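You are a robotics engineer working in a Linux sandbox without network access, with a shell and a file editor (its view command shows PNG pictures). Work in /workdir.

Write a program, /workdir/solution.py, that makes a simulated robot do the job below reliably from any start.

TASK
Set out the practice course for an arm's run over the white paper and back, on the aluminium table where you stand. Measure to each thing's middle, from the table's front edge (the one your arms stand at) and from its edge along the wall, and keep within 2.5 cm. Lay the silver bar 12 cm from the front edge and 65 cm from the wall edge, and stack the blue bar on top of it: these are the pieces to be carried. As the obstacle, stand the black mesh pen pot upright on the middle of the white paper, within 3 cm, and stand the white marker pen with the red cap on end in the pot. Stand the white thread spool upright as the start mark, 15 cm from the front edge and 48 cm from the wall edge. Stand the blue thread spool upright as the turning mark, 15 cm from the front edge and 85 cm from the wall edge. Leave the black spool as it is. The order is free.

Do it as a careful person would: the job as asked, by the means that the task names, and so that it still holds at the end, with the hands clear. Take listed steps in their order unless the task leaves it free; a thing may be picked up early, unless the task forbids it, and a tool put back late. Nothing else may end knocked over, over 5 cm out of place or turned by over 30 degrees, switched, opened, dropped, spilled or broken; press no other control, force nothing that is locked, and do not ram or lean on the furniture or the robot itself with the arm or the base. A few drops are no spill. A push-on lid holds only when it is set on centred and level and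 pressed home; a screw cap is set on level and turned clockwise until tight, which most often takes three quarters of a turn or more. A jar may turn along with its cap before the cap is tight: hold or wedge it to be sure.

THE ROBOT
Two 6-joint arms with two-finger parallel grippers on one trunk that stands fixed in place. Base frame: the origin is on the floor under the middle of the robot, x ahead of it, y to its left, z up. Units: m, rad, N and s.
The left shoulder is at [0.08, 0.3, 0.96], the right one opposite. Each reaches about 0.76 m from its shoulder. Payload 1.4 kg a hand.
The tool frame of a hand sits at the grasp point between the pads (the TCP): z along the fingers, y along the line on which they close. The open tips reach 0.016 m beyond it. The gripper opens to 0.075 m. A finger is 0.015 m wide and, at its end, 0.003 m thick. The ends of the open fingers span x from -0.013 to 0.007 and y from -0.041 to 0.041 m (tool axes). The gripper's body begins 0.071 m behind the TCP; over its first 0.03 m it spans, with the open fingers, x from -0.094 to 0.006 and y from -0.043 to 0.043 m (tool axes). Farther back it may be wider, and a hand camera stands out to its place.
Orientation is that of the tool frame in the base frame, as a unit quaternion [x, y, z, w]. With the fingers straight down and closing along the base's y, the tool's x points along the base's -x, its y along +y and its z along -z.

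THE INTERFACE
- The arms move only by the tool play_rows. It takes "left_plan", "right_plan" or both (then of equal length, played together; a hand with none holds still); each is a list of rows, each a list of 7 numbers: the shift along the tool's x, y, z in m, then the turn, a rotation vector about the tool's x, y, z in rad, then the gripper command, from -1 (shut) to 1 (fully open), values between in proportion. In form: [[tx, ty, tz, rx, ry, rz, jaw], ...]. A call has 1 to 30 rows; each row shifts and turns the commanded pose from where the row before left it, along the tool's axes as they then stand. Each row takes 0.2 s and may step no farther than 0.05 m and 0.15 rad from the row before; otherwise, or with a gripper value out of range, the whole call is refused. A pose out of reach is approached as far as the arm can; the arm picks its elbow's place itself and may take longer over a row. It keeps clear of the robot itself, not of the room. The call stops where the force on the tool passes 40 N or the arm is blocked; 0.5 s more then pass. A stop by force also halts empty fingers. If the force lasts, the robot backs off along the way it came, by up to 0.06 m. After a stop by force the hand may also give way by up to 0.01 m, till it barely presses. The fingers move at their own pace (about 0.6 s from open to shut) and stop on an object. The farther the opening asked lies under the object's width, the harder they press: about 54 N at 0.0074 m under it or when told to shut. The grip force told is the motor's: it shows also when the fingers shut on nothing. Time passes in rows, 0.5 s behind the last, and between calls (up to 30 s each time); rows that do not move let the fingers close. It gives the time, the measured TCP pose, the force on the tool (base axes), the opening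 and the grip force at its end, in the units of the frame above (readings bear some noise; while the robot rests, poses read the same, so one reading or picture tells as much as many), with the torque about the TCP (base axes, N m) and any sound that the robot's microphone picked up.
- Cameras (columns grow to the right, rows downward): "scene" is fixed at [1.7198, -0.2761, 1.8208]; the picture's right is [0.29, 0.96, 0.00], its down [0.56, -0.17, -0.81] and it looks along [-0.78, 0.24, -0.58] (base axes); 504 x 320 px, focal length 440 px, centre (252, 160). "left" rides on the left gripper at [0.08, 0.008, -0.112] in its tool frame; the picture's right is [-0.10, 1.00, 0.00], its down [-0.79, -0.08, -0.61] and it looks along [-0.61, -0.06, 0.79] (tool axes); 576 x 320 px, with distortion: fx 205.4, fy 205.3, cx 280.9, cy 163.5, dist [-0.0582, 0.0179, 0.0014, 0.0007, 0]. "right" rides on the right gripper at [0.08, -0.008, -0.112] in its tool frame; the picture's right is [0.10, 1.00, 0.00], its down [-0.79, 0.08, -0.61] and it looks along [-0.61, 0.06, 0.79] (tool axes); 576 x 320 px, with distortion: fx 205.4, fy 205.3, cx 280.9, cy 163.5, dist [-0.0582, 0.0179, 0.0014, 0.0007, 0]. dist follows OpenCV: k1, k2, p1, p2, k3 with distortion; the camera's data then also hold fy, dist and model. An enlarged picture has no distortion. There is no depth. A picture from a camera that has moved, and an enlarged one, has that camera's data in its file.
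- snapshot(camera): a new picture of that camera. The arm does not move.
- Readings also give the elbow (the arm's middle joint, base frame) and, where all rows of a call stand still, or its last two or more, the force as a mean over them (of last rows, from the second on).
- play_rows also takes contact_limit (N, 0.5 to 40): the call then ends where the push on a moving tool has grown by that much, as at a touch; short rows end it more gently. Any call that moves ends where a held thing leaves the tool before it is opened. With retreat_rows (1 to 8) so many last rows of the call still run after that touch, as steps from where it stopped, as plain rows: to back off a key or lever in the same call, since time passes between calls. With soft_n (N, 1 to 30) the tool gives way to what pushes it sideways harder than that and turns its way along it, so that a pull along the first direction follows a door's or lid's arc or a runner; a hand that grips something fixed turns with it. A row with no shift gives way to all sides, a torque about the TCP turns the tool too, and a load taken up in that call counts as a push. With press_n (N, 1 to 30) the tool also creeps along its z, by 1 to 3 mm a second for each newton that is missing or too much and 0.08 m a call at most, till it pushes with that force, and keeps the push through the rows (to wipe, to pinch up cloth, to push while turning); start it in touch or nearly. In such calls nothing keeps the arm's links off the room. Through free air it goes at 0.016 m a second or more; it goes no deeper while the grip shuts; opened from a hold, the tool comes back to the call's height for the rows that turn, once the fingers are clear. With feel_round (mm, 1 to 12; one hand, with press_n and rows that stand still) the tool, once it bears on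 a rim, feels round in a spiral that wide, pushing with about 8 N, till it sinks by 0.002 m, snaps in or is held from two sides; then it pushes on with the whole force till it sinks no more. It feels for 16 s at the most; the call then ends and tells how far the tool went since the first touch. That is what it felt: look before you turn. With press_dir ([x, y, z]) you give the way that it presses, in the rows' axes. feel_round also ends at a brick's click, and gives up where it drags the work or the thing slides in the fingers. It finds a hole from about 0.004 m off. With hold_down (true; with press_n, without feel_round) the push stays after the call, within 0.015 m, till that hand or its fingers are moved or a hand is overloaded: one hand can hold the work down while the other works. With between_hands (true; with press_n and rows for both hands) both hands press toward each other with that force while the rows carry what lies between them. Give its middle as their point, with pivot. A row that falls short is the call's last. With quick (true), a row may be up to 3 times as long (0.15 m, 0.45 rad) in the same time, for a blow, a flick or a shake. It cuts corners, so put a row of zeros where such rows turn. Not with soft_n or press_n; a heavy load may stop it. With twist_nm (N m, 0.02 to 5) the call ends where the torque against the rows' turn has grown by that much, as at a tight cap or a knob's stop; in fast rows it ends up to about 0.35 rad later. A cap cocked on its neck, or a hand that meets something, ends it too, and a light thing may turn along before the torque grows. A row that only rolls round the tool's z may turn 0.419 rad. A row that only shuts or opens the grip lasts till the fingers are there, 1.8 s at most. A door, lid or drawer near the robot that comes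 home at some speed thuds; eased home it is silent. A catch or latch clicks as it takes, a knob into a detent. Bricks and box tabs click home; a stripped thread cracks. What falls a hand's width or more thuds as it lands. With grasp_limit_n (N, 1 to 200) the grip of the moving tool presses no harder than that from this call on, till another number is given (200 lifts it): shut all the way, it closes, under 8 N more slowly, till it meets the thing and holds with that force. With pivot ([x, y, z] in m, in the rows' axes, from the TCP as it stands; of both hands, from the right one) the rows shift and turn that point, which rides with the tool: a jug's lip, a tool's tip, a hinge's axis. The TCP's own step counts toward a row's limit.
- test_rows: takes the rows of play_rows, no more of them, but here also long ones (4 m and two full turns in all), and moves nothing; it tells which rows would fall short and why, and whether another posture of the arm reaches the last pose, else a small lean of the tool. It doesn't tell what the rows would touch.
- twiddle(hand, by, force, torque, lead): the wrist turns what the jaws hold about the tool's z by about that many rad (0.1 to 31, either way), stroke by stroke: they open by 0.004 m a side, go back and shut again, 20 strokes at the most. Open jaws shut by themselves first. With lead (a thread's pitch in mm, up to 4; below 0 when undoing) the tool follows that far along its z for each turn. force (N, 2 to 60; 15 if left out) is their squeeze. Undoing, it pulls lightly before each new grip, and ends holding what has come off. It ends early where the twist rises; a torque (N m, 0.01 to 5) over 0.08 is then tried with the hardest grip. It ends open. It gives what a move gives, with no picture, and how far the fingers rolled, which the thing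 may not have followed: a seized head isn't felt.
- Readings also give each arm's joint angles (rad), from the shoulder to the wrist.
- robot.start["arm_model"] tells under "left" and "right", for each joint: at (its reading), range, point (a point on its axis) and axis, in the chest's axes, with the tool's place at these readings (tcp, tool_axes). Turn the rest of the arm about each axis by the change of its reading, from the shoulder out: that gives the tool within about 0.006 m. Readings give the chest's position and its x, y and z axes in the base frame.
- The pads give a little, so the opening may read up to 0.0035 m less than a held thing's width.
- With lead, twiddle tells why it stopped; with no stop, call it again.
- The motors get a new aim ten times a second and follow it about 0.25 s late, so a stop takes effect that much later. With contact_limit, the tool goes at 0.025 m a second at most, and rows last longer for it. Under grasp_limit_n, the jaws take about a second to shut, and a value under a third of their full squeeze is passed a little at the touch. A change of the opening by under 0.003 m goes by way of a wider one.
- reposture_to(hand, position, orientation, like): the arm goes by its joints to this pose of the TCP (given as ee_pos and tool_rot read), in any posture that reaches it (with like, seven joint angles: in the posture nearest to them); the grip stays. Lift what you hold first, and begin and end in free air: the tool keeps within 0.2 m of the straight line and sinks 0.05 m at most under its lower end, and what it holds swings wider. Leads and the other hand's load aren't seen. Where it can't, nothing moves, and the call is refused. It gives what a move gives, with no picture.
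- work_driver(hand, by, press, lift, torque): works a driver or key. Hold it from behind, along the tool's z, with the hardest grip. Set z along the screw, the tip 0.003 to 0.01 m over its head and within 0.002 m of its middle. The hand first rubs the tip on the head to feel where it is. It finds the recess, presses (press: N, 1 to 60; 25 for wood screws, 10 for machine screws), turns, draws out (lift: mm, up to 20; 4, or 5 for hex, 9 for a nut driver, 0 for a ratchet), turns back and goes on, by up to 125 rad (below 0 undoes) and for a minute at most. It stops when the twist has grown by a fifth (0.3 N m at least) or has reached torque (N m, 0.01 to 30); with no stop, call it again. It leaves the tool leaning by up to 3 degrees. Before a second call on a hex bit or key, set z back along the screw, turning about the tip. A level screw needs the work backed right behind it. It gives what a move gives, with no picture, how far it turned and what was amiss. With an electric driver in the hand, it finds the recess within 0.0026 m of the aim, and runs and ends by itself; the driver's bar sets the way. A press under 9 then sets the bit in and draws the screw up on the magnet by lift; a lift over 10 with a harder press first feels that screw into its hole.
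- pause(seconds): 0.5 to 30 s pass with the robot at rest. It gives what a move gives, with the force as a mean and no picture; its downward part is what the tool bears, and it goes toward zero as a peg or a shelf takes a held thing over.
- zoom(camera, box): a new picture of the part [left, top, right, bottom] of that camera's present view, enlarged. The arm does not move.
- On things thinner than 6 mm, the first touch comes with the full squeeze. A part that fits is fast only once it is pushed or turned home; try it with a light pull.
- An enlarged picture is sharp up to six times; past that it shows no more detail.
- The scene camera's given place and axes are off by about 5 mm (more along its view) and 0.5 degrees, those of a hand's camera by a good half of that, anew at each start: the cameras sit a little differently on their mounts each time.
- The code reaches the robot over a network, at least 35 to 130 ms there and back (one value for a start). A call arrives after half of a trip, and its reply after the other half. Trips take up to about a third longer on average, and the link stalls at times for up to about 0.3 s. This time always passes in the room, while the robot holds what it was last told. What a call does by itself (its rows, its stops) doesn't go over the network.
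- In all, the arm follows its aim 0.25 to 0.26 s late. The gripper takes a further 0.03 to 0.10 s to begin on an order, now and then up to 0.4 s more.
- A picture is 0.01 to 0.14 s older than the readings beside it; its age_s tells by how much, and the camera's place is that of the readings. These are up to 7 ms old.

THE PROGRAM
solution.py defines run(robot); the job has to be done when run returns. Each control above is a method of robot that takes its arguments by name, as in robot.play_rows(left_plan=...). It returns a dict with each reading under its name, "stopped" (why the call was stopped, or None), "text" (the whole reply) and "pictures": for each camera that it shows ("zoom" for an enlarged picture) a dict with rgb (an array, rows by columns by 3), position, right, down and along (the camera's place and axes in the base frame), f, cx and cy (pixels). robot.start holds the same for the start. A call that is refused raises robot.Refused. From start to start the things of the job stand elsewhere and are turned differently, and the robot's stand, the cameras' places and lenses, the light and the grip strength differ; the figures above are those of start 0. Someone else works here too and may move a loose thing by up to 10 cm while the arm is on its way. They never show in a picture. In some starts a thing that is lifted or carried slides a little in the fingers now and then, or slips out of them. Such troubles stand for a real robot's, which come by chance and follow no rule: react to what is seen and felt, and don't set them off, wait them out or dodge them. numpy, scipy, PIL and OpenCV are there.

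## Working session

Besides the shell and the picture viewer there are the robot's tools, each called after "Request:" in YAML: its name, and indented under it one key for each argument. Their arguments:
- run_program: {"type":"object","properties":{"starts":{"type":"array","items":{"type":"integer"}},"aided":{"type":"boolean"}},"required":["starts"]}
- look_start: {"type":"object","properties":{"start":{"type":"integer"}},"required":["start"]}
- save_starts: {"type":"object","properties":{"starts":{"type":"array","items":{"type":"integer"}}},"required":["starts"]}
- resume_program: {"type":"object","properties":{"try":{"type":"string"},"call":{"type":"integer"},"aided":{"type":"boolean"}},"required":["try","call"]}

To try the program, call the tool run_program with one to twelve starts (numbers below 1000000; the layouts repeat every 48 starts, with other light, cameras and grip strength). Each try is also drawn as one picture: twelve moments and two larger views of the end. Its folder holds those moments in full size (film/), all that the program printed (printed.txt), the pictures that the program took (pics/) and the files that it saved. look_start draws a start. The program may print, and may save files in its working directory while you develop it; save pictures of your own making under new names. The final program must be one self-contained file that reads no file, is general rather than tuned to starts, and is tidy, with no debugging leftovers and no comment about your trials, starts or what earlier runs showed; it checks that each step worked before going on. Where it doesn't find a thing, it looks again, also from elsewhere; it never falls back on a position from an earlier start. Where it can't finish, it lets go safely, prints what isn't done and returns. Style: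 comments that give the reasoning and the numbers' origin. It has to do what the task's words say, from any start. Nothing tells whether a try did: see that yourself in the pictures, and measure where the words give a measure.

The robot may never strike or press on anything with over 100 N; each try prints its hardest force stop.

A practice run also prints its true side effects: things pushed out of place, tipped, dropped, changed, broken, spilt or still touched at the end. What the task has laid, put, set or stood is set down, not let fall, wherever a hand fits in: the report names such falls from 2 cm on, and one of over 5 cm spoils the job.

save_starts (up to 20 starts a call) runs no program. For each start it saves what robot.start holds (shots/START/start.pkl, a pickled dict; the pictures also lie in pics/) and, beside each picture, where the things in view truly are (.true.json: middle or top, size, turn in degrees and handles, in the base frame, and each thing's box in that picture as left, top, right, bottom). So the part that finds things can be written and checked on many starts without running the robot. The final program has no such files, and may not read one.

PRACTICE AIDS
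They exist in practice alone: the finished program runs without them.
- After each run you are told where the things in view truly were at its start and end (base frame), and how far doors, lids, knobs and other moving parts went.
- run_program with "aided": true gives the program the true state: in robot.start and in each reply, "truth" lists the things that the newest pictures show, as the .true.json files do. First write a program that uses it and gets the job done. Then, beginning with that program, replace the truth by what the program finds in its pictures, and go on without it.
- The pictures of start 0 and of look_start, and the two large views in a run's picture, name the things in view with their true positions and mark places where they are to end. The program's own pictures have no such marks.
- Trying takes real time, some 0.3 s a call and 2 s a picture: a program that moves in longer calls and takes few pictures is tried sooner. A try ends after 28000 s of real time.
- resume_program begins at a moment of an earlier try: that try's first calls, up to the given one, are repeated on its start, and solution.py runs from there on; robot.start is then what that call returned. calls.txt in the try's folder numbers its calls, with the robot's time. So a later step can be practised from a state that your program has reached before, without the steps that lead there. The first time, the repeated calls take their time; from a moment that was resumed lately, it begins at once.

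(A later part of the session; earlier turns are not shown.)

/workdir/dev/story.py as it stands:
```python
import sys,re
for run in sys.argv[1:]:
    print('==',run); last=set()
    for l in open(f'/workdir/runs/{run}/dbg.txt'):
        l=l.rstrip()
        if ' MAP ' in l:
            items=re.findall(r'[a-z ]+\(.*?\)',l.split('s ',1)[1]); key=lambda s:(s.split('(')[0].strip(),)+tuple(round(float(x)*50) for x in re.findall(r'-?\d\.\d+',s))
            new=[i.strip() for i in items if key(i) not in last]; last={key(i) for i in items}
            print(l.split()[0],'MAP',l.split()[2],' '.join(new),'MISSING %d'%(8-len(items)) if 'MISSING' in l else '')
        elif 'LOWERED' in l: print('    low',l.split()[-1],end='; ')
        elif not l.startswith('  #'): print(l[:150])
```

Request:
run_program:
  starts: [2,17,18,19,21,22,23,24,25,26,27,28]
  aided: true

```text
start 2: the program ran to its end; ended at 537 s after 546 calls; force stops 0; side effects: none; picture: runs/013_start2/film.png
truly, at the start (base frame, m): raw aluminium bar middle [0.725, 0.096, 0.863], turned -88.0 degrees; aluminium table top top [0.871, 0.146, 0.85], turned -90.0 degrees; finished anodised bar middle [0.653, 0.359, 0.862], turned -56.0 degrees; pen pot middle [0.611, -0.151, 0.899], turned -7.0 degrees; sheet of paper middle [0.718, 0.102, 0.85]; marker pen middle [0.453, 0.109, 0.859], turned -127.0 degrees; part-used thread spool middle [0.497, -0.02, 0.895], turned 162.0 degrees; part-used thread spool middle [0.575, -0.255, 0.895], turned 141.0 degrees; computer plug middle [0.43, -0.55, 0.838], turned -90.0 degrees; thread spool middle [0.647, 0.495, 0.895], turned -90.0 degrees; power lead middle [0.636, -0.551, 0.836]; keyboard lead middle [0.674, -0.603, 0.82]
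truly, at the end (base frame, m): raw aluminium bar middle [0.481, 0.092, 0.862], turned -90.0 degrees; aluminium table top top [0.871, 0.146, 0.85], turned -90.0 degrees; finished anodised bar middle [0.48, 0.092, 0.887], turned -90.0 degrees; pen pot middle [0.712, 0.099, 0.899], turned 26.0 degrees; sheet of paper middle [0.706, 0.104, 0.85]; marker pen middle [0.723, 0.095, 0.918], turned -16.0 degrees; part-used thread spool middle [0.509, 0.26, 0.895], turned -170.0 degrees; part-used thread spool middle [0.507, -0.109, 0.895], turned 159.0 degrees; computer plug middle [0.43, -0.55, 0.838], turned -90.0 degrees
truly, parts that move: main switch turns from 0 (shut) to 90 (open) degrees: 90 at the start, 90 to 90 on the way, 90 at the end; feeder ram slides from 0 (shut) to 124 (open) mm: 0 at the start, 0 to 0 on the way, 0 at the end
Looking again: the left arm was stopped: stopped in row 3 (left hand): the held thing left the tool; the commanded pose is now the measured one
The course is set out.

start 17: the program ran to its end; ended at 788 s after 659 calls; force stops 0; side effects: none; picture: runs/013_start17/film.png
truly, at the start (base frame, m): raw aluminium bar middle [0.716, 0.09, 0.863], turned -88.0 degrees; aluminium table top top [0.871, 0.146, 0.85], turned -90.0 degrees; finished anodised bar middle [0.659, 0.295, 0.862], turned -30.0 degrees; pen pot middle [0.636, -0.196, 0.899], turned -90.0 degrees; sheet of paper middle [0.718, 0.102, 0.85]; marker pen middle [0.49, 0.115, 0.859], turned 42.0 degrees; part-used thread spool middle [0.465, -0.086, 0.895], turned -42.0 degrees; part-used thread spool middle [0.51, -0.259, 0.895], turned 106.0 degrees; computer plug middle [0.43, -0.55, 0.838], turned -90.0 degrees; thread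 spool middle [0.647, 0.495, 0.895], turned -90.0 degrees; power lead middle [0.636, -0.551, 0.836]; keyboard lead middle [0.674, -0.603, 0.82]
truly, at the end (base frame, m): raw aluminium bar middle [0.485, 0.1, 0.862], turned -90.0 degrees; aluminium table top top [0.871, 0.146, 0.85], turned -90.0 degrees; finished anodised bar middle [0.492, 0.098, 0.887], turned -90.0 degrees; pen pot middle [0.721, 0.099, 0.899], turned -33.0 degrees; sheet of paper middle [0.716, 0.103, 0.85]; marker pen middle [0.723, 0.095, 0.922], turned -13.0 degrees; part-used thread spool middle [0.511, 0.27, 0.895], turned 10.0 degrees; part-used thread spool middle [0.51, -0.099, 0.895], turned 124.0 degrees; computer plug middle [0.43, -0.55, 0.838], turned -90.0 degrees
truly, parts that move: main switch turns from 0 (shut) to 90 (open) degrees: 90 at the start, 90 to 90 on the way, 90 at the end; feeder ram slides from 0 (shut) to 124 (open) mm: 0 at the start, 0 to 0 on the way, 0 at the end
Looking again: the left arm was stopped: stopped in row 11 (left hand): the held thing left the tool; the commanded pose is now the measured one
Looking again: no longer where it was: white spool
Looking again: the left arm was stopped: stopped in row 6 (left hand): the held thing left the tool; the commanded pose is now the measured one
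Looking again: no longer where it was: blue spool
The course is set out.

start 18: the program ran to its end; ended at 517 s after 447 calls; force stops 0; side effects: none; picture: runs/013_start18/film.png
truly, at the start (base frame, m): raw aluminium bar middle [0.663, 0.093, 0.863], turned -88.0 degrees; aluminium table top top [0.822, 0.146, 0.85], turned -90.0 degrees; finished anodised bar middle [0.621, 0.372, 0.862], turned -28.0 degrees; pen pot middle [0.68, -0.159, 0.899], turned -179.0 degrees; sheet of paper middle [0.668, 0.102, 0.85]; marker pen middle [0.446, 0.161, 0.859], turned 98.0 degrees; part-used thread spool middle [0.413, -0.125, 0.895], turned -22.0 degrees; part-used thread spool middle [0.452, -0.335, 0.895], turned 123.0 degrees; computer plug middle [0.38, -0.55, 0.838], turned -90.0 degrees; thread spool middle [0.597, 0.495, 0.895], turned -90.0 degrees; power lead middle [0.586, -0.551, 0.836]; keyboard lead middle [0.624, -0.603, 0.82]
truly, at the end (base frame, m): raw aluminium bar middle [0.431, 0.09, 0.862], turned -91.0 degrees; aluminium table top top [0.822, 0.146, 0.85], turned -90.0 degrees; finished anodised bar middle [0.433, 0.089, 0.887], turned -91.0 degrees; pen pot middle [0.741, 0.119, 0.899], turned -39.0 degrees; sheet of paper middle [0.702, 0.096, 0.85]; marker pen middle [0.735, 0.122, 0.916], turned 177.0 degrees; part-used thread spool middle [0.46, 0.262, 0.895], turned 23.0 degrees; part-used thread spool middle [0.458, -0.107, 0.895], turned 154.0 degrees; computer plug middle [0.38, -0.55, 0.838], turned -90.0 degrees
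truly, parts that move: main switch turns from 0 (shut) to 90 (open) degrees: 90 at the start, 90 to 90 on the way, 90 at the end; feeder ram slides from 0 (shut) to 124 (open) mm: 0 at the start, 0 to 0 on the way, 0 at the end
Not in place: pot, marker

start 19: the program ran to its end; ended at 495 s after 417 calls; force stops 0; side effects: none; picture: runs/013_start19/film.png
truly, at the start (base frame, m): raw aluminium bar middle [0.67, 0.144, 0.863], turned -87.0 degrees; aluminium table top top [0.822, 0.196, 0.85], turned -90.0 degrees; finished anodised bar middle [0.601, 0.367, 0.862], turned -55.0 degrees; pen pot middle [0.648, -0.059, 0.899], turned 9.0 degrees; sheet of paper middle [0.668, 0.152, 0.85]; marker pen middle [0.44, 0.238, 0.859], turned -159.0 degrees; part-used thread spool middle [0.438, -0.062, 0.895], turned 139.0 degrees; part-used thread spool middle [0.504, -0.24, 0.895], turned -169.0 degrees; computer plug middle [0.38, -0.5, 0.838], turned -90.0 degrees; thread spool middle [0.597, 0.545, 0.895], turned -90.0 degrees; power lead middle [0.586, -0.501, 0.836]; keyboard lead middle [0.624, -0.553, 0.82]
truly, at the end (base frame, m): raw aluminium bar middle [0.425, 0.151, 0.862], turned -90.0 degrees; aluminium table top top [0.822, 0.196, 0.85], turned -90.0 degrees; finished anodised bar middle [0.423, 0.155, 0.887], turned -91.0 degrees; pen pot middle [0.664, 0.152, 0.899], turned 18.0 degrees; sheet of paper middle [0.658, 0.156, 0.85]; marker pen middle [0.677, 0.148, 0.919], turned -12.0 degrees; part-used thread spool middle [0.454, 0.319, 0.895], turned -168.0 degrees; part-used thread spool middle [0.454, -0.049, 0.895], turned -143.0 degrees; computer plug middle [0.38, -0.5, 0.838], turned -90.0 degrees
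truly, parts that move: main switch turns from 0 (shut) to 90 (open) degrees: 90 at the start, 90 to 90 on the way, 90 at the end; feeder ram slides from 0 (shut) to 124 (open) mm: 0 at the start, 0 to 0 on the way, 0 at the end
Looking again: no longer where it was: blue bar
The course is set out.

start 21: the program ran to its end; ended at 605 s after 589 calls; force stops 0; side effects: none; picture: runs/013_start21/film.png
truly, at the start (base frame, m): raw aluminium bar middle [0.676, 0.06, 0.863], turned -87.0 degrees; aluminium table top top [0.822, 0.096, 0.85], turned -90.0 degrees; finished anodised bar middle [0.618, 0.3, 0.862], turned -158.0 degrees; pen pot middle [0.693, -0.241, 0.899], turned 81.0 degrees; sheet of paper middle [0.668, 0.052, 0.85]; marker pen middle [0.432, 0.245, 0.859], turned 164.0 degrees; part-used thread spool middle [0.396, -0.072, 0.895], turned -42.0 degrees; part-used thread spool middle [0.463, -0.376, 0.895], turned 75.0 degrees; thread spool middle [0.597, 0.445, 0.895], turned -90.0 degrees; computer plug middle [0.38, -0.6, 0.838], turned -90.0 degrees; main switch middle [0.22, 0.53, 0.748], turned to 90.0 degrees (shut 0.0, open 90.0); power lead middle [0.586, -0.601, 0.836]
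truly, at the end (base frame, m): raw aluminium bar middle [0.429, 0.046, 0.862], turned -90.0 degrees; aluminium table top top [0.822, 0.096, 0.85], turned -90.0 degrees; finished anodised bar middle [0.429, 0.05, 0.887], turned -90.0 degrees; pen pot middle [0.671, 0.056, 0.899], turned 121.0 degrees; sheet of paper middle [0.665, 0.055, 0.85]; marker pen middle [0.683, 0.048, 0.919], turned -27.0 degrees; part-used thread spool middle [0.458, 0.215, 0.895], turned 0.0 degrees; part-used thread spool middle [0.458, -0.156, 0.895], turned 106.0 degrees; main switch middle [0.22, 0.53, 0.748], turned to 90.0 degrees (shut 0.0, open 90.0); computer plug middle [0.38, -0.6, 0.838], turned -90.0 degrees
truly, parts that move: main switch turns from 0 (shut) to 90 (open) degrees: 90 at the start, 90 to 90 on the way, 90 at the end; feeder ram slides from 0 (shut) to 124 (open) mm: 0 at the start, 0 to 0 on the way, 0 at the end
Looking again: no longer where it was: black spool
Looking again: no longer where it was: white spool
The course is set out.

start 22: the program ran to its end; ended at 511 s after 462 calls; force stops 0; side effects: none; picture: runs/013_start22/film.png
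truly, at the start (base frame, m): raw aluminium bar middle [0.659, 0.089, 0.863], turned -87.0 degrees; aluminium table top top [0.822, 0.146, 0.85], turned -90.0 degrees; finished anodised bar middle [0.555, 0.319, 0.862], turned 177.0 degrees; pen pot middle [0.595, -0.205, 0.899], turned -90.0 degrees; sheet of paper middle [0.668, 0.102, 0.85]; marker pen middle [0.415, 0.178, 0.859], turned 175.0 degrees; part-used thread spool middle [0.411, -0.121, 0.895], turned -57.0 degrees; part-used thread spool middle [0.489, -0.342, 0.895], turned -114.0 degrees; computer plug middle [0.38, -0.55, 0.838], turned -90.0 degrees; thread spool middle [0.597, 0.495, 0.895], turned -90.0 degrees; power lead middle [0.586, -0.551, 0.836]; keyboard lead middle [0.624, -0.603, 0.82]
truly, at the end (base frame, m): raw aluminium bar middle [0.427, 0.092, 0.862], turned -90.0 degrees; aluminium table top top [0.822, 0.146, 0.85], turned -90.0 degrees; finished anodised bar middle [0.429, 0.094, 0.887], turned 90.0 degrees; pen pot middle [0.664, 0.108, 0.899], turned -37.0 degrees; sheet of paper middle [0.672, 0.107, 0.85]; marker pen middle [0.663, 0.107, 0.922], turned -12.0 degrees; part-used thread spool middle [0.456, 0.262, 0.895], turned -12.0 degrees; part-used thread spool middle [0.461, -0.106, 0.895], turned -82.0 degrees; computer plug middle [0.38, -0.55, 0.838], turned -90.0 degrees
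truly, parts that move: main switch turns from 0 (shut) to 90 (open) degrees: 90 at the start, 90 to 90 on the way, 90 at the end; escape key slides from 0 (shut) to 3 (open) mm: -0 at the start, -0 to -0 on the way, -0 at the end; f-one key slides from 0 (shut) to 3 (open) mm: -0 at the start, -0 to -0 on the way, -0 at the end
Looking again: the right arm stays 0.011 m off its aim
The course is set out.

start 23: the program ran to its end; ended at 500 s after 446 calls; force stops 0; side effects: none; picture: runs/013_start23/film.png
truly, at the start (base frame, m): raw aluminium bar middle [0.66, 0.008, 0.863], turned -88.0 degrees; aluminium table top top [0.822, 0.046, 0.85], turned -90.0 degrees; finished anodised bar middle [0.624, 0.255, 0.862], turned 143.0 degrees; pen pot middle [0.67, -0.28, 0.899], turned 92.0 degrees; sheet of paper middle [0.668, 0.002, 0.85]; marker pen middle [0.365, 0.106, 0.859], turned 44.0 degrees; part-used thread spool middle [0.429, -0.146, 0.895], turned -134.0 degrees; part-used thread spool middle [0.505, -0.279, 0.895], turned -22.0 degrees; thread spool middle [0.597, 0.395, 0.895], turned -90.0 degrees; computer plug middle [0.38, -0.65, 0.838], turned -90.0 degrees; power lead middle [0.586, -0.651, 0.836]
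truly, at the end (base frame, m): raw aluminium bar middle [0.431, -0.004, 0.862], turned -91.0 degrees; aluminium table top top [0.822, 0.046, 0.85], turned -90.0 degrees; finished anodised bar middle [0.431, -0.006, 0.887], turned 90.0 degrees; pen pot middle [0.677, 0.004, 0.899], turned 86.0 degrees; sheet of paper middle [0.668, 0.005, 0.85]; marker pen middle [0.678, 0.001, 0.922], turned -22.0 degrees; part-used thread spool middle [0.458, 0.166, 0.895], turned -112.0 degrees; part-used thread spool middle [0.457, -0.201, 0.895], turned -11.0 degrees; computer plug middle [0.38, -0.65, 0.838], turned -90.0 degrees
truly, parts that move: main switch turns from 0 (shut) to 90 (open) degrees: 90 at the start, 90 to 90 on the way, 90 at the end; feeder ram slides from 0 (shut) to 124 (open) mm: 0 at the start, 0 to 0 on the way, 0 at the end
Looking again: no longer where it was: white spool
The course is set out.

start 24: the program ran to its end; ended at 480 s after 425 calls; force stops 0; side effects: none; picture: runs/013_start24/film.png
truly, at the start (base frame, m): raw aluminium bar middle [0.722, 0.098, 0.863], turned -88.0 degrees; aluminium table top top [0.871, 0.146, 0.85], turned -90.0 degrees; finished anodised bar middle [0.631, 0.381, 0.862], turned 103.0 degrees; pen pot middle [0.613, -0.202, 0.899], turned 169.0 degrees; sheet of paper middle [0.718, 0.102, 0.85]; marker pen middle [0.505, 0.084, 0.859], turned -96.0 degrees; part-used thread spool middle [0.445, -0.099, 0.895], turned 85.0 degrees; part-used thread spool middle [0.492, -0.3, 0.895], turned -50.0 degrees; computer plug middle [0.43, -0.55, 0.838], turned -90.0 degrees; thread spool middle [0.647, 0.495, 0.895], turned -90.0 degrees; power lead middle [0.636, -0.551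, 0.836]; keyboard lead middle [0.674, -0.603, 0.82]
truly, at the end (base frame, m): raw aluminium bar middle [0.477, 0.093, 0.862], turned -89.0 degrees; aluminium table top top [0.871, 0.146, 0.85], turned -90.0 degrees; finished anodised bar middle [0.478, 0.093, 0.887], turned 91.0 degrees; pen pot middle [0.716, 0.101, 0.899], turned -137.0 degrees; sheet of paper middle [0.714, 0.103, 0.85]; marker pen middle [0.728, 0.095, 0.919], turned -17.0 degrees; part-used thread spool middle [0.51, 0.261, 0.895], turned 126.0 degrees; part-used thread spool middle [0.51, -0.109, 0.895], turned -26.0 degrees; computer plug middle [0.43, -0.55, 0.838], turned -90.0 degrees
truly, parts that move: main switch turns from 0 (shut) to 90 (open) degrees: 90 at the start, 90 to 90 on the way, 90 at the end; feeder ram slides from 0 (shut) to 124 (open) mm: 0 at the start, 0 to 0 on the way, 0 at the end
The course is set out.

start 25: the program ran to its end; ended at 538 s after 478 calls; force stops 0; side effects: none; picture: runs/013_start25/film.png
truly, at the start (base frame, m): raw aluminium bar middle [0.674, -0.006, 0.863], turned -87.0 degrees; aluminium table top top [0.822, 0.046, 0.85], turned -90.0 degrees; finished anodised bar middle [0.652, 0.276, 0.862], turned 84.0 degrees; pen pot middle [0.657, -0.25, 0.899], turned -87.0 degrees; sheet of paper middle [0.668, 0.002, 0.85]; marker pen middle [0.495, 0.014, 0.859], turned 75.0 degrees; part-used thread spool middle [0.445, -0.196, 0.895], turned -136.0 degrees; part-used thread spool middle [0.476, -0.375, 0.895], turned 159.0 degrees; thread spool middle [0.597, 0.395, 0.895], turned -90.0 degrees; main switch middle [0.22, 0.48, 0.748], turned to 90.0 degrees (shut 0.0, open 90.0)
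truly, at the end (base frame, m): raw aluminium bar middle [0.43, -0.001, 0.862], turned -90.0 degrees; aluminium table top top [0.822, 0.046, 0.85], turned -90.0 degrees; finished anodised bar middle [0.43, -0.001, 0.887], turned 90.0 degrees; pen pot middle [0.661, 0.002, 0.899], turned -53.0 degrees; sheet of paper middle [0.668, 0.001, 0.85]; marker pen middle [0.661, 0.0, 0.922], turned -23.0 degrees; part-used thread spool middle [0.457, 0.163, 0.895], turned -101.0 degrees; part-used thread spool middle [0.458, -0.204, 0.895], turned -177.0 degrees; main switch middle [0.22, 0.48, 0.748], turned to 90.0 degrees (shut 0.0, open 90.0); computer plug middle [0.38, -0.65, 0.838], turned -90.0 degrees
truly, parts that move: main switch turns from 0 (shut) to 90 (open) degrees: 90 at the start, 90 to 90 on the way, 90 at the end; feeder ram slides from 0 (shut) to 124 (open) mm: 0 at the start, 0 to 0 on the way, 0 at the end
Looking again: no longer where it was: blue bar
Looking again: the marker slipped out
The course is set out.

start 26: the program ran to its end; ended at 587 s after 643 calls; force stops 0; side effects: none; picture: runs/013_start26/film.png
truly, at the start (base frame, m): raw aluminium bar middle [0.732, 0.141, 0.863], turned -87.0 degrees; aluminium table top top [0.871, 0.196, 0.85], turned -90.0 degrees; finished anodised bar middle [0.65, 0.396, 0.862], turned 135.0 degrees; pen pot middle [0.723, -0.114, 0.899], turned 90.0 degrees; sheet of paper middle [0.718, 0.152, 0.85]; marker pen middle [0.543, 0.179, 0.859], turned 90.0 degrees; part-used thread spool middle [0.484, -0.07, 0.895], turned -134.0 degrees; part-used thread spool middle [0.538, -0.2, 0.895], turned 117.0 degrees; computer plug middle [0.43, -0.5, 0.838], turned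 -90.0 degrees; power lead middle [0.636, -0.501, 0.836]; thread spool middle [0.647, 0.545, 0.895], turned -90.0 degrees; keyboard lead middle [0.674, -0.553, 0.82]
truly, at the end (base frame, m): raw aluminium bar middle [0.732, 0.141, 0.863], turned -88.0 degrees; aluminium table top top [0.871, 0.196, 0.85], turned -90.0 degrees; finished anodised bar middle [0.65, 0.396, 0.862], turned 135.0 degrees; pen pot middle [0.6, -0.016, 0.899], turned 82.0 degrees; sheet of paper middle [0.718, 0.152, 0.85]; marker pen middle [0.543, 0.179, 0.859], turned 90.0 degrees; part-used thread spool middle [0.51, 0.312, 0.895], turned -91.0 degrees; part-used thread spool middle [0.508, -0.055, 0.895], turned 134.0 degrees; computer plug middle [0.43, -0.5, 0.838], turned -90.0 degrees
truly, parts that move: main switch turns from 0 (shut) to 90 (open) degrees: 90 at the start, 90 to 90 on the way, 90 at the end
Not in place: silver bar, blue bar, pot, marker

start 27: the program ran to its end; ended at 406 s after 437 calls; force stops 0; side effects: none; picture: runs/013_start27/film.png
truly, at the start (base frame, m): raw aluminium bar middle [0.672, 0.098, 0.863], turned -88.0 degrees; aluminium table top top [0.822, 0.146, 0.85], turned -90.0 degrees; finished anodised bar middle [0.619, 0.323, 0.862], turned 95.0 degrees; pen pot middle [0.634, -0.093, 0.899], turned -13.0 degrees; sheet of paper middle [0.668, 0.102, 0.85]; marker pen middle [0.384, 0.221, 0.859], turned -98.0 degrees; part-used thread spool middle [0.427, -0.036, 0.895], turned 63.0 degrees; part-used thread spool middle [0.446, -0.311, 0.895], turned 167.0 degrees; computer plug middle [0.38, -0.55, 0.838], turned -90.0 degrees; thread spool middle [0.597, 0.495, 0.895], turned -90.0 degrees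; power lead middle [0.586, -0.551, 0.836]; keyboard lead middle [0.624, -0.603, 0.82]
truly, at the end (base frame, m): raw aluminium bar middle [0.43, 0.094, 0.862], turned -90.0 degrees; aluminium table top top [0.822, 0.146, 0.85], turned -90.0 degrees; finished anodised bar middle [0.433, 0.092, 0.887], turned 91.0 degrees; pen pot middle [0.661, 0.096, 0.899], turned 10.0 degrees; sheet of paper middle [0.655, 0.101, 0.85]; marker pen middle [0.674, 0.09, 0.919], turned -21.0 degrees; part-used thread spool middle [0.459, 0.263, 0.895], turned 100.0 degrees; part-used thread spool middle [0.461, -0.104, 0.895], turned -166.0 degrees; computer plug middle [0.38, -0.55, 0.838], turned -90.0 degrees
truly, parts that move: main switch turns from 0 (shut) to 90 (open) degrees: 90 at the start, 90 to 90 on the way, 90 at the end; feeder ram slides from 0 (shut) to 124 (open) mm: 0 at the start, 0 to 0 on the way, 0 at the end
The course is set out.

start 28: the program ran to its end; ended at 473 s after 494 calls; force stops 0; side effects: none; picture: runs/013_start28/film.png
truly, at the start (base frame, m): raw aluminium bar middle [0.676, 0.16, 0.863], turned -87.0 degrees; aluminium table top top [0.822, 0.196, 0.85], turned -90.0 degrees; finished anodised bar middle [0.569, 0.408, 0.862], turned 154.0 degrees; pen pot middle [0.682, -0.191, 0.899], turned 171.0 degrees; sheet of paper middle [0.668, 0.152, 0.85]; marker pen middle [0.467, 0.353, 0.859], turned 98.0 degrees; part-used thread spool middle [0.437, -0.031, 0.895], turned -125.0 degrees; part-used thread spool middle [0.488, -0.16, 0.895], turned 27.0 degrees; computer plug middle [0.38, -0.5, 0.838], turned -90.0 degrees; power lead middle [0.586, -0.501, 0.836]; thread spool middle [0.597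, 0.545, 0.895], turned -90.0 degrees; keyboard lead middle [0.624, -0.553, 0.82]
truly, at the end (base frame, m): raw aluminium bar middle [0.431, 0.141, 0.862], turned -90.0 degrees; aluminium table top top [0.822, 0.196, 0.85], turned -90.0 degrees; finished anodised bar middle [0.43, 0.14, 0.887], turned 90.0 degrees; pen pot middle [0.682, 0.152, 0.899], turned -120.0 degrees; sheet of paper middle [0.67, 0.149, 0.85]; marker pen middle [0.689, 0.15, 0.917], turned -13.0 degrees; part-used thread spool middle [0.454, 0.312, 0.895], turned -77.0 degrees; part-used thread spool middle [0.46, -0.056, 0.895], turned 41.0 degrees; computer plug middle [0.38, -0.5, 0.838], turned -90.0 degrees
truly, parts that move: main switch turns from 0 (shut) to 90 (open) degrees: 90 at the start, 90 to 90 on the way, 90 at the end; feeder ram slides from 0 (shut) to 124 (open) mm: 0 at the start, 0 to 0 on the way, 0 at the end
The course is set out.
```

```bash
cd /workdir && python3 dev/story.py 013_start18 013_start26 | cut -c1-170; for r in 2 17 19 21 22 23 25; do python3 dev/story.py 013_start$r | grep -B1 -A1 "Looking" | cut -c1-175; done
```

```text
== 013_start18
#32 MAP 17s paper(0.359,0.641) black s(0.290,0.248) blue sp(0.142,1.078) blue ba(0.312,0.369,63) marker(0.137,0.582,97) white s(0.103,0.867) pot(0.371,0.902) silver (0.35
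#32 MOVE 0s left marker(0.137,0.582,97) -> marker(0.120,0.360,22) tilt 0/0 way 1 h3
    low -1.0; #76 MAP 0s blue ba(0.312,0.371,63) marker(0.121,0.360,22) 
#76 MOVE 0s left silver (0.354,0.650,-178) -> silver (0.120,0.650,0) tilt 45/45 way 1 h3
    low 0.4; #122 MAP 0s silver (0.122,0.652,179) 
#122 MOVE 0s left blue ba(0.312,0.371,63) -> blue ba(0.122,0.652,179,top) tilt 50/50 way 2 h5
    low -0.2; #172 MAP 0s blue ba(0.124,0.652,-3,top) 
#172 MOVE 0s left white s(0.102,0.868) -> white s(0.150,0.480) tilt 30/30 way 3 h5
    low -4.8; #216 MAP 0s white s(0.149,0.481) 
#216 MOVE 2s right pot(0.371,0.902) -> pot(0.120,0.810) tilt 50/50 way 1 h3
    low -0.4; #264 MAP 0s pot(0.120,0.814) 
#264 MOVE 1s left pot(0.120,0.814) -> pot(0.357,0.642) tilt 50/50 way 1 h3
    low -1.2; #312 MAP 0s pot(0.343,0.638) 
#312 MOVE 0s right blue sp(0.143,1.078) -> blue sp(0.150,0.850) tilt 15/15 way 1 h3
    low -0.5; #355 MAP 0s blue sp(0.148,0.850) 
#355 MOVE 0s left marker(0.121,0.360,22) -> marker(0.343,0.638,lean0) tilt 15/95 way 3 h25
    low -9.2; #447 MAP 25s paper(0.393,0.648) white s(0.152,0.481) pot(0.432,0.624) marker(0.421,0.622,170,lean29) 
Not in place: pot, marker
== 013_start26
#35 MAP 18s paper(0.359,0.641) black s(0.289,0.247) blue sp(0.179,0.993) blue ba(0.292,0.395,45) marker(0.184,0.614,89) white s(0.125,0.863) pot(0.364,0.907) silver (0.37
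#35 MOVE 4s left white s(0.125,0.863) -> white s(0.150,0.480) tilt 35/35 way 2 h3
    low -3.3; #92 MAP 0s white s(0.151,0.480) 
#92 MOVE 5s right pot(0.363,0.907) -> pot(0.120,0.810) tilt 65/65 way 1 h3
    low 2.6; #146 MAP 0s pot(0.117,0.807) 
#146 MOVE 8s right pot(0.117,0.807) -> pot(0.090,0.810) tilt 30/30 way 1 h3
    low -0.7; #201 MAP 0s pot(0.088,0.811) 
#201 MOVE 8s right pot(0.088,0.811) -> pot(0.120,0.810) tilt 30/30 way 1 h3
    low -0.7; #256 MAP 0s pot(0.121,0.806) 
#256 MOVE 7s right pot(0.121,0.806) -> pot(0.090,0.810) tilt 30/30 way 1 h3
    low -2.8; #312 MAP 0s pot(0.091,0.808) 
#312 MOVE 9s right pot(0.091,0.808) -> pot(0.120,0.810) tilt 30/30 way 1 h3
    low -1.9; #367 MAP 0s pot(0.118,0.810) 
#367 MOVE 7s right pot(0.118,0.810) -> pot(0.090,0.810) tilt 30/30 way 1 h3
    low 0.2; #423 MAP 0s pot(0.091,0.809) 
#423 MOVE 7s right pot(0.091,0.809) -> pot(0.120,0.810) tilt 30/30 way 1 h3
    low -2.7; #478 MAP 0s pot(0.121,0.807) 
#478 MOVE 8s right pot(0.121,0.807) -> pot(0.090,0.810) tilt 30/30 way 1 h3
    low 1.0; #532 MAP 0s pot(0.088,0.810) 
#532 MOVE 6s right pot(0.088,0.810) -> pot(0.240,0.810) tilt 45/45 way 1 h3
    low 1.9; #589 MAP 0s pot(0.241,0.809) 
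#589 MOVE 0s right blue sp(0.179,0.993) -> blue sp(0.150,0.850) tilt 25/25 way 1 h3
    low -1.1; #643 MAP 1s blue sp(0.149,0.847) 
Not in place: silver bar, blue bar, pot, marker
#91 MOVE 0s left silver (0.366,0.644,-177) -> silver (0.120,0.650,0) tilt 55/55 way 1 h3
Looking again: the left arm was stopped: stopped in row 3 (left hand): the held thing left the tool; the commanded pose is now the measured one
#126 MAP 0s  
#82 MOVE 0s left silver (0.356,0.661,-178) -> silver (0.120,0.650,0) tilt 55/55 way 1 h3
Looking again: the left arm was stopped: stopped in row 11 (left hand): the held thing left the tool; the commanded pose is now the measured one
#143 MAP 3s blue sp(0.150,1.011) silver (0.315,0.657,-171) 
--
#277 MOVE 1s left white s(0.102,0.838) -> white s(0.150,0.480) tilt 30/30 way 4 h8
Looking again: no longer where it was: white spool
#316 MAP 2s paper(0.357,0.650) blue ba(0.131,0.653,-1,top) 
#316 MOVE 1s left white s(0.104,0.837) -> white s(0.150,0.480) tilt 30/30 way 4 h8
Looking again: the left arm was stopped: stopped in row 6 (left hand): the held thing left the tool; the commanded pose is now the measured one
#375 MAP 27s paper(0.357,0.651) white s(0.131,0.762) 
--
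#519 MOVE 0s right blue sp(0.150,1.011) -> blue sp(0.150,0.850) tilt 20/20 way 1 h3
Looking again: no longer where it was: blue spool
#558 MAP 10s blue ba(0.132,0.653,-1,top) white s(0.152,0.480) blue sp(0.084,1.026) 
#126 MOVE 0s left blue ba(0.294,0.431,36) -> blue ba(0.116,0.647,-180,top) tilt 35/35 way 2 h5
Looking again: no longer where it was: blue bar
#167 MAP 9s black s(0.291,0.253) blue ba(0.366,0.428,30) 
#201 MOVE 0s left blue ba(0.152,0.481,157) -> blue ba(0.121,0.647,180,top) tilt 20/20 way 2 h5
Looking again: no longer where it was: black spool
#247 MAP 5s  
--
#301 MOVE 1s left white s(0.088,0.766) -> white s(0.150,0.480) tilt 25/25 way 3 h8
Looking again: no longer where it was: white spool
#348 MAP 9s white s(0.059,0.843) 
#261 MOVE 1s right pot(0.286,0.947) -> pot(0.355,0.638) tilt 65/65 way 1 h3
    low 6.4; Looking again: the right arm stays 0.011 m off its aim
#307 MAP 0s pot(0.298,0.948) 
#168 MOVE 0s left white s(0.122,0.794) -> white s(0.150,0.480) tilt 35/35 way 3 h5
Looking again: no longer where it was: white spool
#209 MAP 2s  
#33 MOVE 0s left marker(0.186,0.633,75) -> marker(0.150,0.300,90) tilt -30/-30 way 1 h3
Looking again: no longer where it was: blue bar
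#76 MAP 2s  
--
#358 MOVE 0s left marker(0.152,0.300,90) -> marker(0.352,0.643,lean0) tilt 5/95 way 3 h25
Looking again: the marker slipped out
#389 MAP 0s white s(0.149,0.483) 
```

```bash
cd /workdir && awk '/#3[789][0-9] |#4[012][0-9] /' runs/013_start18/dbg.txt | cut -c1-175 | head -32; ls runs/013_start18/ | tr '\n' ' ' | cut -c1-1500
```

```text
  #370 l go [0.479 0.4   0.869] y21 t15 err(ahead,side,up)[ 2.3 -2.3 -2. ] [-0.2  0.2] F[ 3.9 -1.1  5.5] w49.7 g0  
  #371 l go [0.479 0.4   0.869] y21 t15 err(ahead,side,up)[ 2.   0.1 -2.3] [-0.1  0.3] F[5.  0.3 2.6] w50.1 g1  
  #372 l fingers 0.000 -> w15.4 grip 57.8 z0.8672 F[ 4.6 -0.1  3.6]
  #373 PEEK gripped off(ahead,side,up) [82.8 -0.5  3.5] {'yaw': 21.0, 'tilt': 117, 'foot_top_z': [0.847, 0.874]}
  #374 l go [0.479 0.4   0.897] y21 t15 err(ahead,side,up)[ -9.9   4.8 -16.5] [ 0.1 -2.8] F[ 0.  -0.6 -2.6] w15.3 g58  
  #375 l go [0.479 0.4   0.897] y21 t15 err(ahead,side,up)[0.4 3.  3. ] [0. 0.] F[ 2.9  0.8 -1.3] w15.3 g58  
  #376 l go [0.552 0.388 0.982] y12 t34 err(ahead,side,up)[-2.3  1.9 -1.2] [ 0.4 -0.3] F[ 1.   0.5 -1.7] w15.3 g57  
  #377 l go [0.634 0.283 1.011] y2 t49 err(ahead,side,up)[-1.9 -0.1 13.8] [-0.3  1.4] F[-7.3  0.9 -4.2] w15.3 g58  
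  #378 l go [0.634 0.283 1.011] y2 t49 err(ahead,side,up)[ 1.3 -1.4  2.6] [-0.2  0.3] F[-0.3  0.8  0.5] w15.3 g58  
  #379 l go [0.652 0.105 1.117] y-18 t95 err(ahead,side,up)[1.7 1.9 0.9] [ 0.6 -0.2] F[-0.3  1.3  0.4] w15.3 g58  
  #380 l go [0.652 0.105 1.117] y-18 t95 err(ahead,side,up)[ 1.4 -0.8  0.1] [-0.4  0.3] F[1.1 0.4 1.5] w15.3 g58  
  #387 PEEK above off(ahead,side,up) [ 8.8 -0.3 82.8] {'yaw': -23.0, 'tilt': 94, 'foot_top_z': [1.076, 1.214]}
  #388 l go [0.652 0.105 1.107] y-18 t95 err(ahead,side,up)[-0.5 -0.4  0.5] [-0.2 -0. ] F[ 1.8 -0.2  0.7] w15.3 g58  CL
  #389 l go [0.652 0.105 1.097] y-18 t95 err(ahead,side,up)[-0.5 -0.4 -0.2] [-0.2  0.1] F[1.7 0.7 2.7] w15.3 g58  CL
  #390 l go [0.652 0.105 1.087] y-18 t95 err(ahead,side,up)[-0.3  0.5  1.2] [ 0.3 -0.2] F[-0.1  0.3  1.9] w15.3 g58  CL
  #391 l go [0.652 0.105 1.078] y-18 t95 err(ahead,side,up)[-0.  -0.4 -0.8] [ 0.3 -0.2] F[ 0.9 -0.5  1.3] w15.3 g58  CL
  #392 l go [0.652 0.105 1.067] y-18 t95 err(ahead,side,up)[ 1.  -0.5  0.2] [ 0.  -0.1] F[0.  0.3 3.1] w15.3 g58  CL
  #393 l go [0.652 0.105 1.058] y-18 t95 err(ahead,side,up)[-0.2 -0.1 -0.2] [-0.  -0.2] F[-0.6  0.7  2.1] w15.3 g58  CL
  #394 l go [0.652 0.105 1.048] y-18 t95 err(ahead,side,up)[ 0.3 -1.5 -1. ] [-0.2  0.3] F[-3.8  2.1  2.4] w15.3 g58  CL
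  #395 l go [0.652 0.105 1.037] y-18 t95 err(ahead,side,up)[ 0.2  0.5 -0.4] [-0.1  0.3] F[-0.1 -0.2  2.4] w15.3 g59  CL
  #396 l go [0.652 0.105 1.026] y-18 t95 err(ahead,side,up)[-0.2  0.  -0.1] [-0.1 -0.2] F[-1.6  0.6  2. ] w15.3 g58  CL
  #397 l go [0.652 0.105 1.016] y-18 t95 err(ahead,side,up)[0.7 0.5 1.3] [-0.  -0.2] F[ 0.  -0.3  3.8] w15.3 g58  CL
  #398 l go [0.652 0.105 1.007] y-18 t95 err(ahead,side,up)[ 0.6 -0.3  0.1] [0.2 0. ] F[0.4 1.  2.3] w15.3 g58  CL
  #399 l go [0.652 0.105 0.998] y-18 t95 err(ahead,side,up)[ 0.   0.2 -0.1] [0.1 0.2] F[ 1.  -0.7  1.4] w15.3 g58  CL
  #400 l go [0.652 0.105 0.988] y-18 t95 err(ahead,side,up)[-0.9 -1.3 -1.1] [0.1 0.2] F[ 4.  -1.   0.4] w15.3 g58  CL
  #401 l go [0.652 0.105 0.976] y-18 t95 err(ahead,side,up)[ 0.2  0.4 -0.7] [-0.1  0.1] F[-1.8 -0.5  2.2] w15.3 g58  CL
  #402 l go [0.652 0.105 0.966] y-18 t95 err(ahead,side,up)[-0.2  0.4  2.8] [-0.2 -0.1] F[-0.4  0.6  1.9] w15.3 g58  CL
  #403 l go [0.652 0.105 0.959] y-18 t95 err(ahead,side,up)[0.6 0.1 6.9] [-0.   1.1] F[-2.5  0.1  4.8] w15.3 g58  CL
  #404 l go [0.652 0.105 0.956] y-18 t95 err(ahead,side,up)[ 0.9  0.1 10.8] [-0.2  1.7] F[-4.4  0.4  5.7] w15.3 g58  CL
  #405 l go [0.652 0.104 0.981] y-18 t97 err(ahead,side,up)[  1.3  -0.2 -14.5] [ 0.2 -0.6] F[ 0.5  0.4 -1.2] w15.3 g58  
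  #405 LOWERED -9.2
  #406 PEEK lowered off(ahead,side,up) [ 9.4 -1.4 81.9] {'yaw': -24.0, 'tilt': 93, 'foot_top_z': [0.926, 1.063]}
calls.txt dbg.txt film film.png log.pkl pics printed.txt solution.py v004_left.jpg v006_left.jpg v008_left.jpg v010_left.jpg v012_left.jpg v014_left.jpg v017_right.jpg v019_right.jpg v021_right.jpg v023_right.jpg v025_right.jpg v032_scene.jpg v040_scene.jpg v041_left.jpg v045_left.jpg v056_scene.jpg v057_left.jpg v063_left.jpg v076_scene.jpg v084_scene.jpg v085_left.jpg v092_left.jpg v103_scene.jpg v104_left.jpg v111_left.jpg v122_scene.jpg v130_scene.jpg v131_left.jpg v141_left.jpg v153_scene.jpg v154_left.jpg v161_left.jpg v172_scene.jpg v180_scene.jpg v181_left.jpg v185_left.jpg v197_scene.jpg v198_left.jpg v205_left.jpg v216_scene.jpg v225_scene.jpg v226_right.jpg v233_right.jpg v244_scene.jpg v245_right.jpg v252_right.jpg v264_scene.jpg v272_scene.jpg v273_left.jpg v278_left.jpg v291_scene.jpg v292_left.jpg v297_left.jpg v312_scene.jpg v320_scene.jpg v321_right.jpg v325_right.jpg v336_scene.jpg v337_right.jpg v343_right.jpg v355_scene.jpg v363_scene.jpg v364_left.jpg v373_left.jpg v386_scene.jpg v387_left.jpg v406_left.jpg v419_scene.jpg v421_left.jpg v423_left.jpg v425_left.jpg v427_left.jpg v429_left.jpg v432_right.jpg v434_right.jpg v436_right.jpg v438_right.jpg v440_right.jpg v447_scene.jpg 
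```

```bash
cd /workdir && awk '/#40[6-9] |#41[0-9] /' runs/013_start18/dbg.txt | cut -c1-175 | head; cd runs/013_start18; python3 - <<'E'
import cv2,numpy as np
fs=['../013_start18/v045_left','v373_left','v387_left','../013_start18/v092_left','v141_left','v185_left','v233_right','v278_left','v325_right']
ims=[cv2.imread(f+'.jpg')[:,90:490] for f in fs]
cv2.imwrite('/tmp/x.png',np.vstack([np.hstack(ims[i:i+3]) for i in (0,3,6)]))
E
```

```text
  #406 PEEK lowered off(ahead,side,up) [ 9.4 -1.4 81.9] {'yaw': -24.0, 'tilt': 93, 'foot_top_z': [0.926, 1.063]}
  #407 l fingers 0.050 -> w50.5 grip 0.1 z0.9662 F[-0.6 -0.6 -0.5]
  #408 l go [0.654 0.104 0.994] y-18 t96 err(ahead,side,up)[ -2.5   0.4 -20.3] [ 0.  -3.2] F[ 3.9 -1.3 -4.3] w50.5 g0  
  #409 l go [0.654 0.104 0.994] y-18 t96 err(ahead,side,up)[-0.4  0.8 -4.3] [ 0.3 -1. ] F[ 0.1 -0.3 -2.7] w50.5 g0  
  #410 l go [0.601 0.122 1.016] y-18 t96 err(ahead,side,up)[ 0.9 -0.9  5. ] [-0.1  0.8] F[ 3.8 -0.9  0.6] w50.5 g0  
  #411 l go [0.561 0.146 1.047] y-12 t67 err(ahead,side,up)[-1.1  2.2 -2.5] [-0.   0.3] F[ 3.3 -1.  -1.3] w50.5 g0  
  #412 l go [0.168 0.468 1.03 ] y57 t15 err(ahead,side,up)[-2.1 -1.9 -0. ] [0.2 0.2] F[ 0.4 -2.5 -3. ] w50.5 g0  
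  #413 l fingers 0.075 -> w74.7 grip 0.0 z1.0300 F[-0.8 -1.2 -0.6]
```

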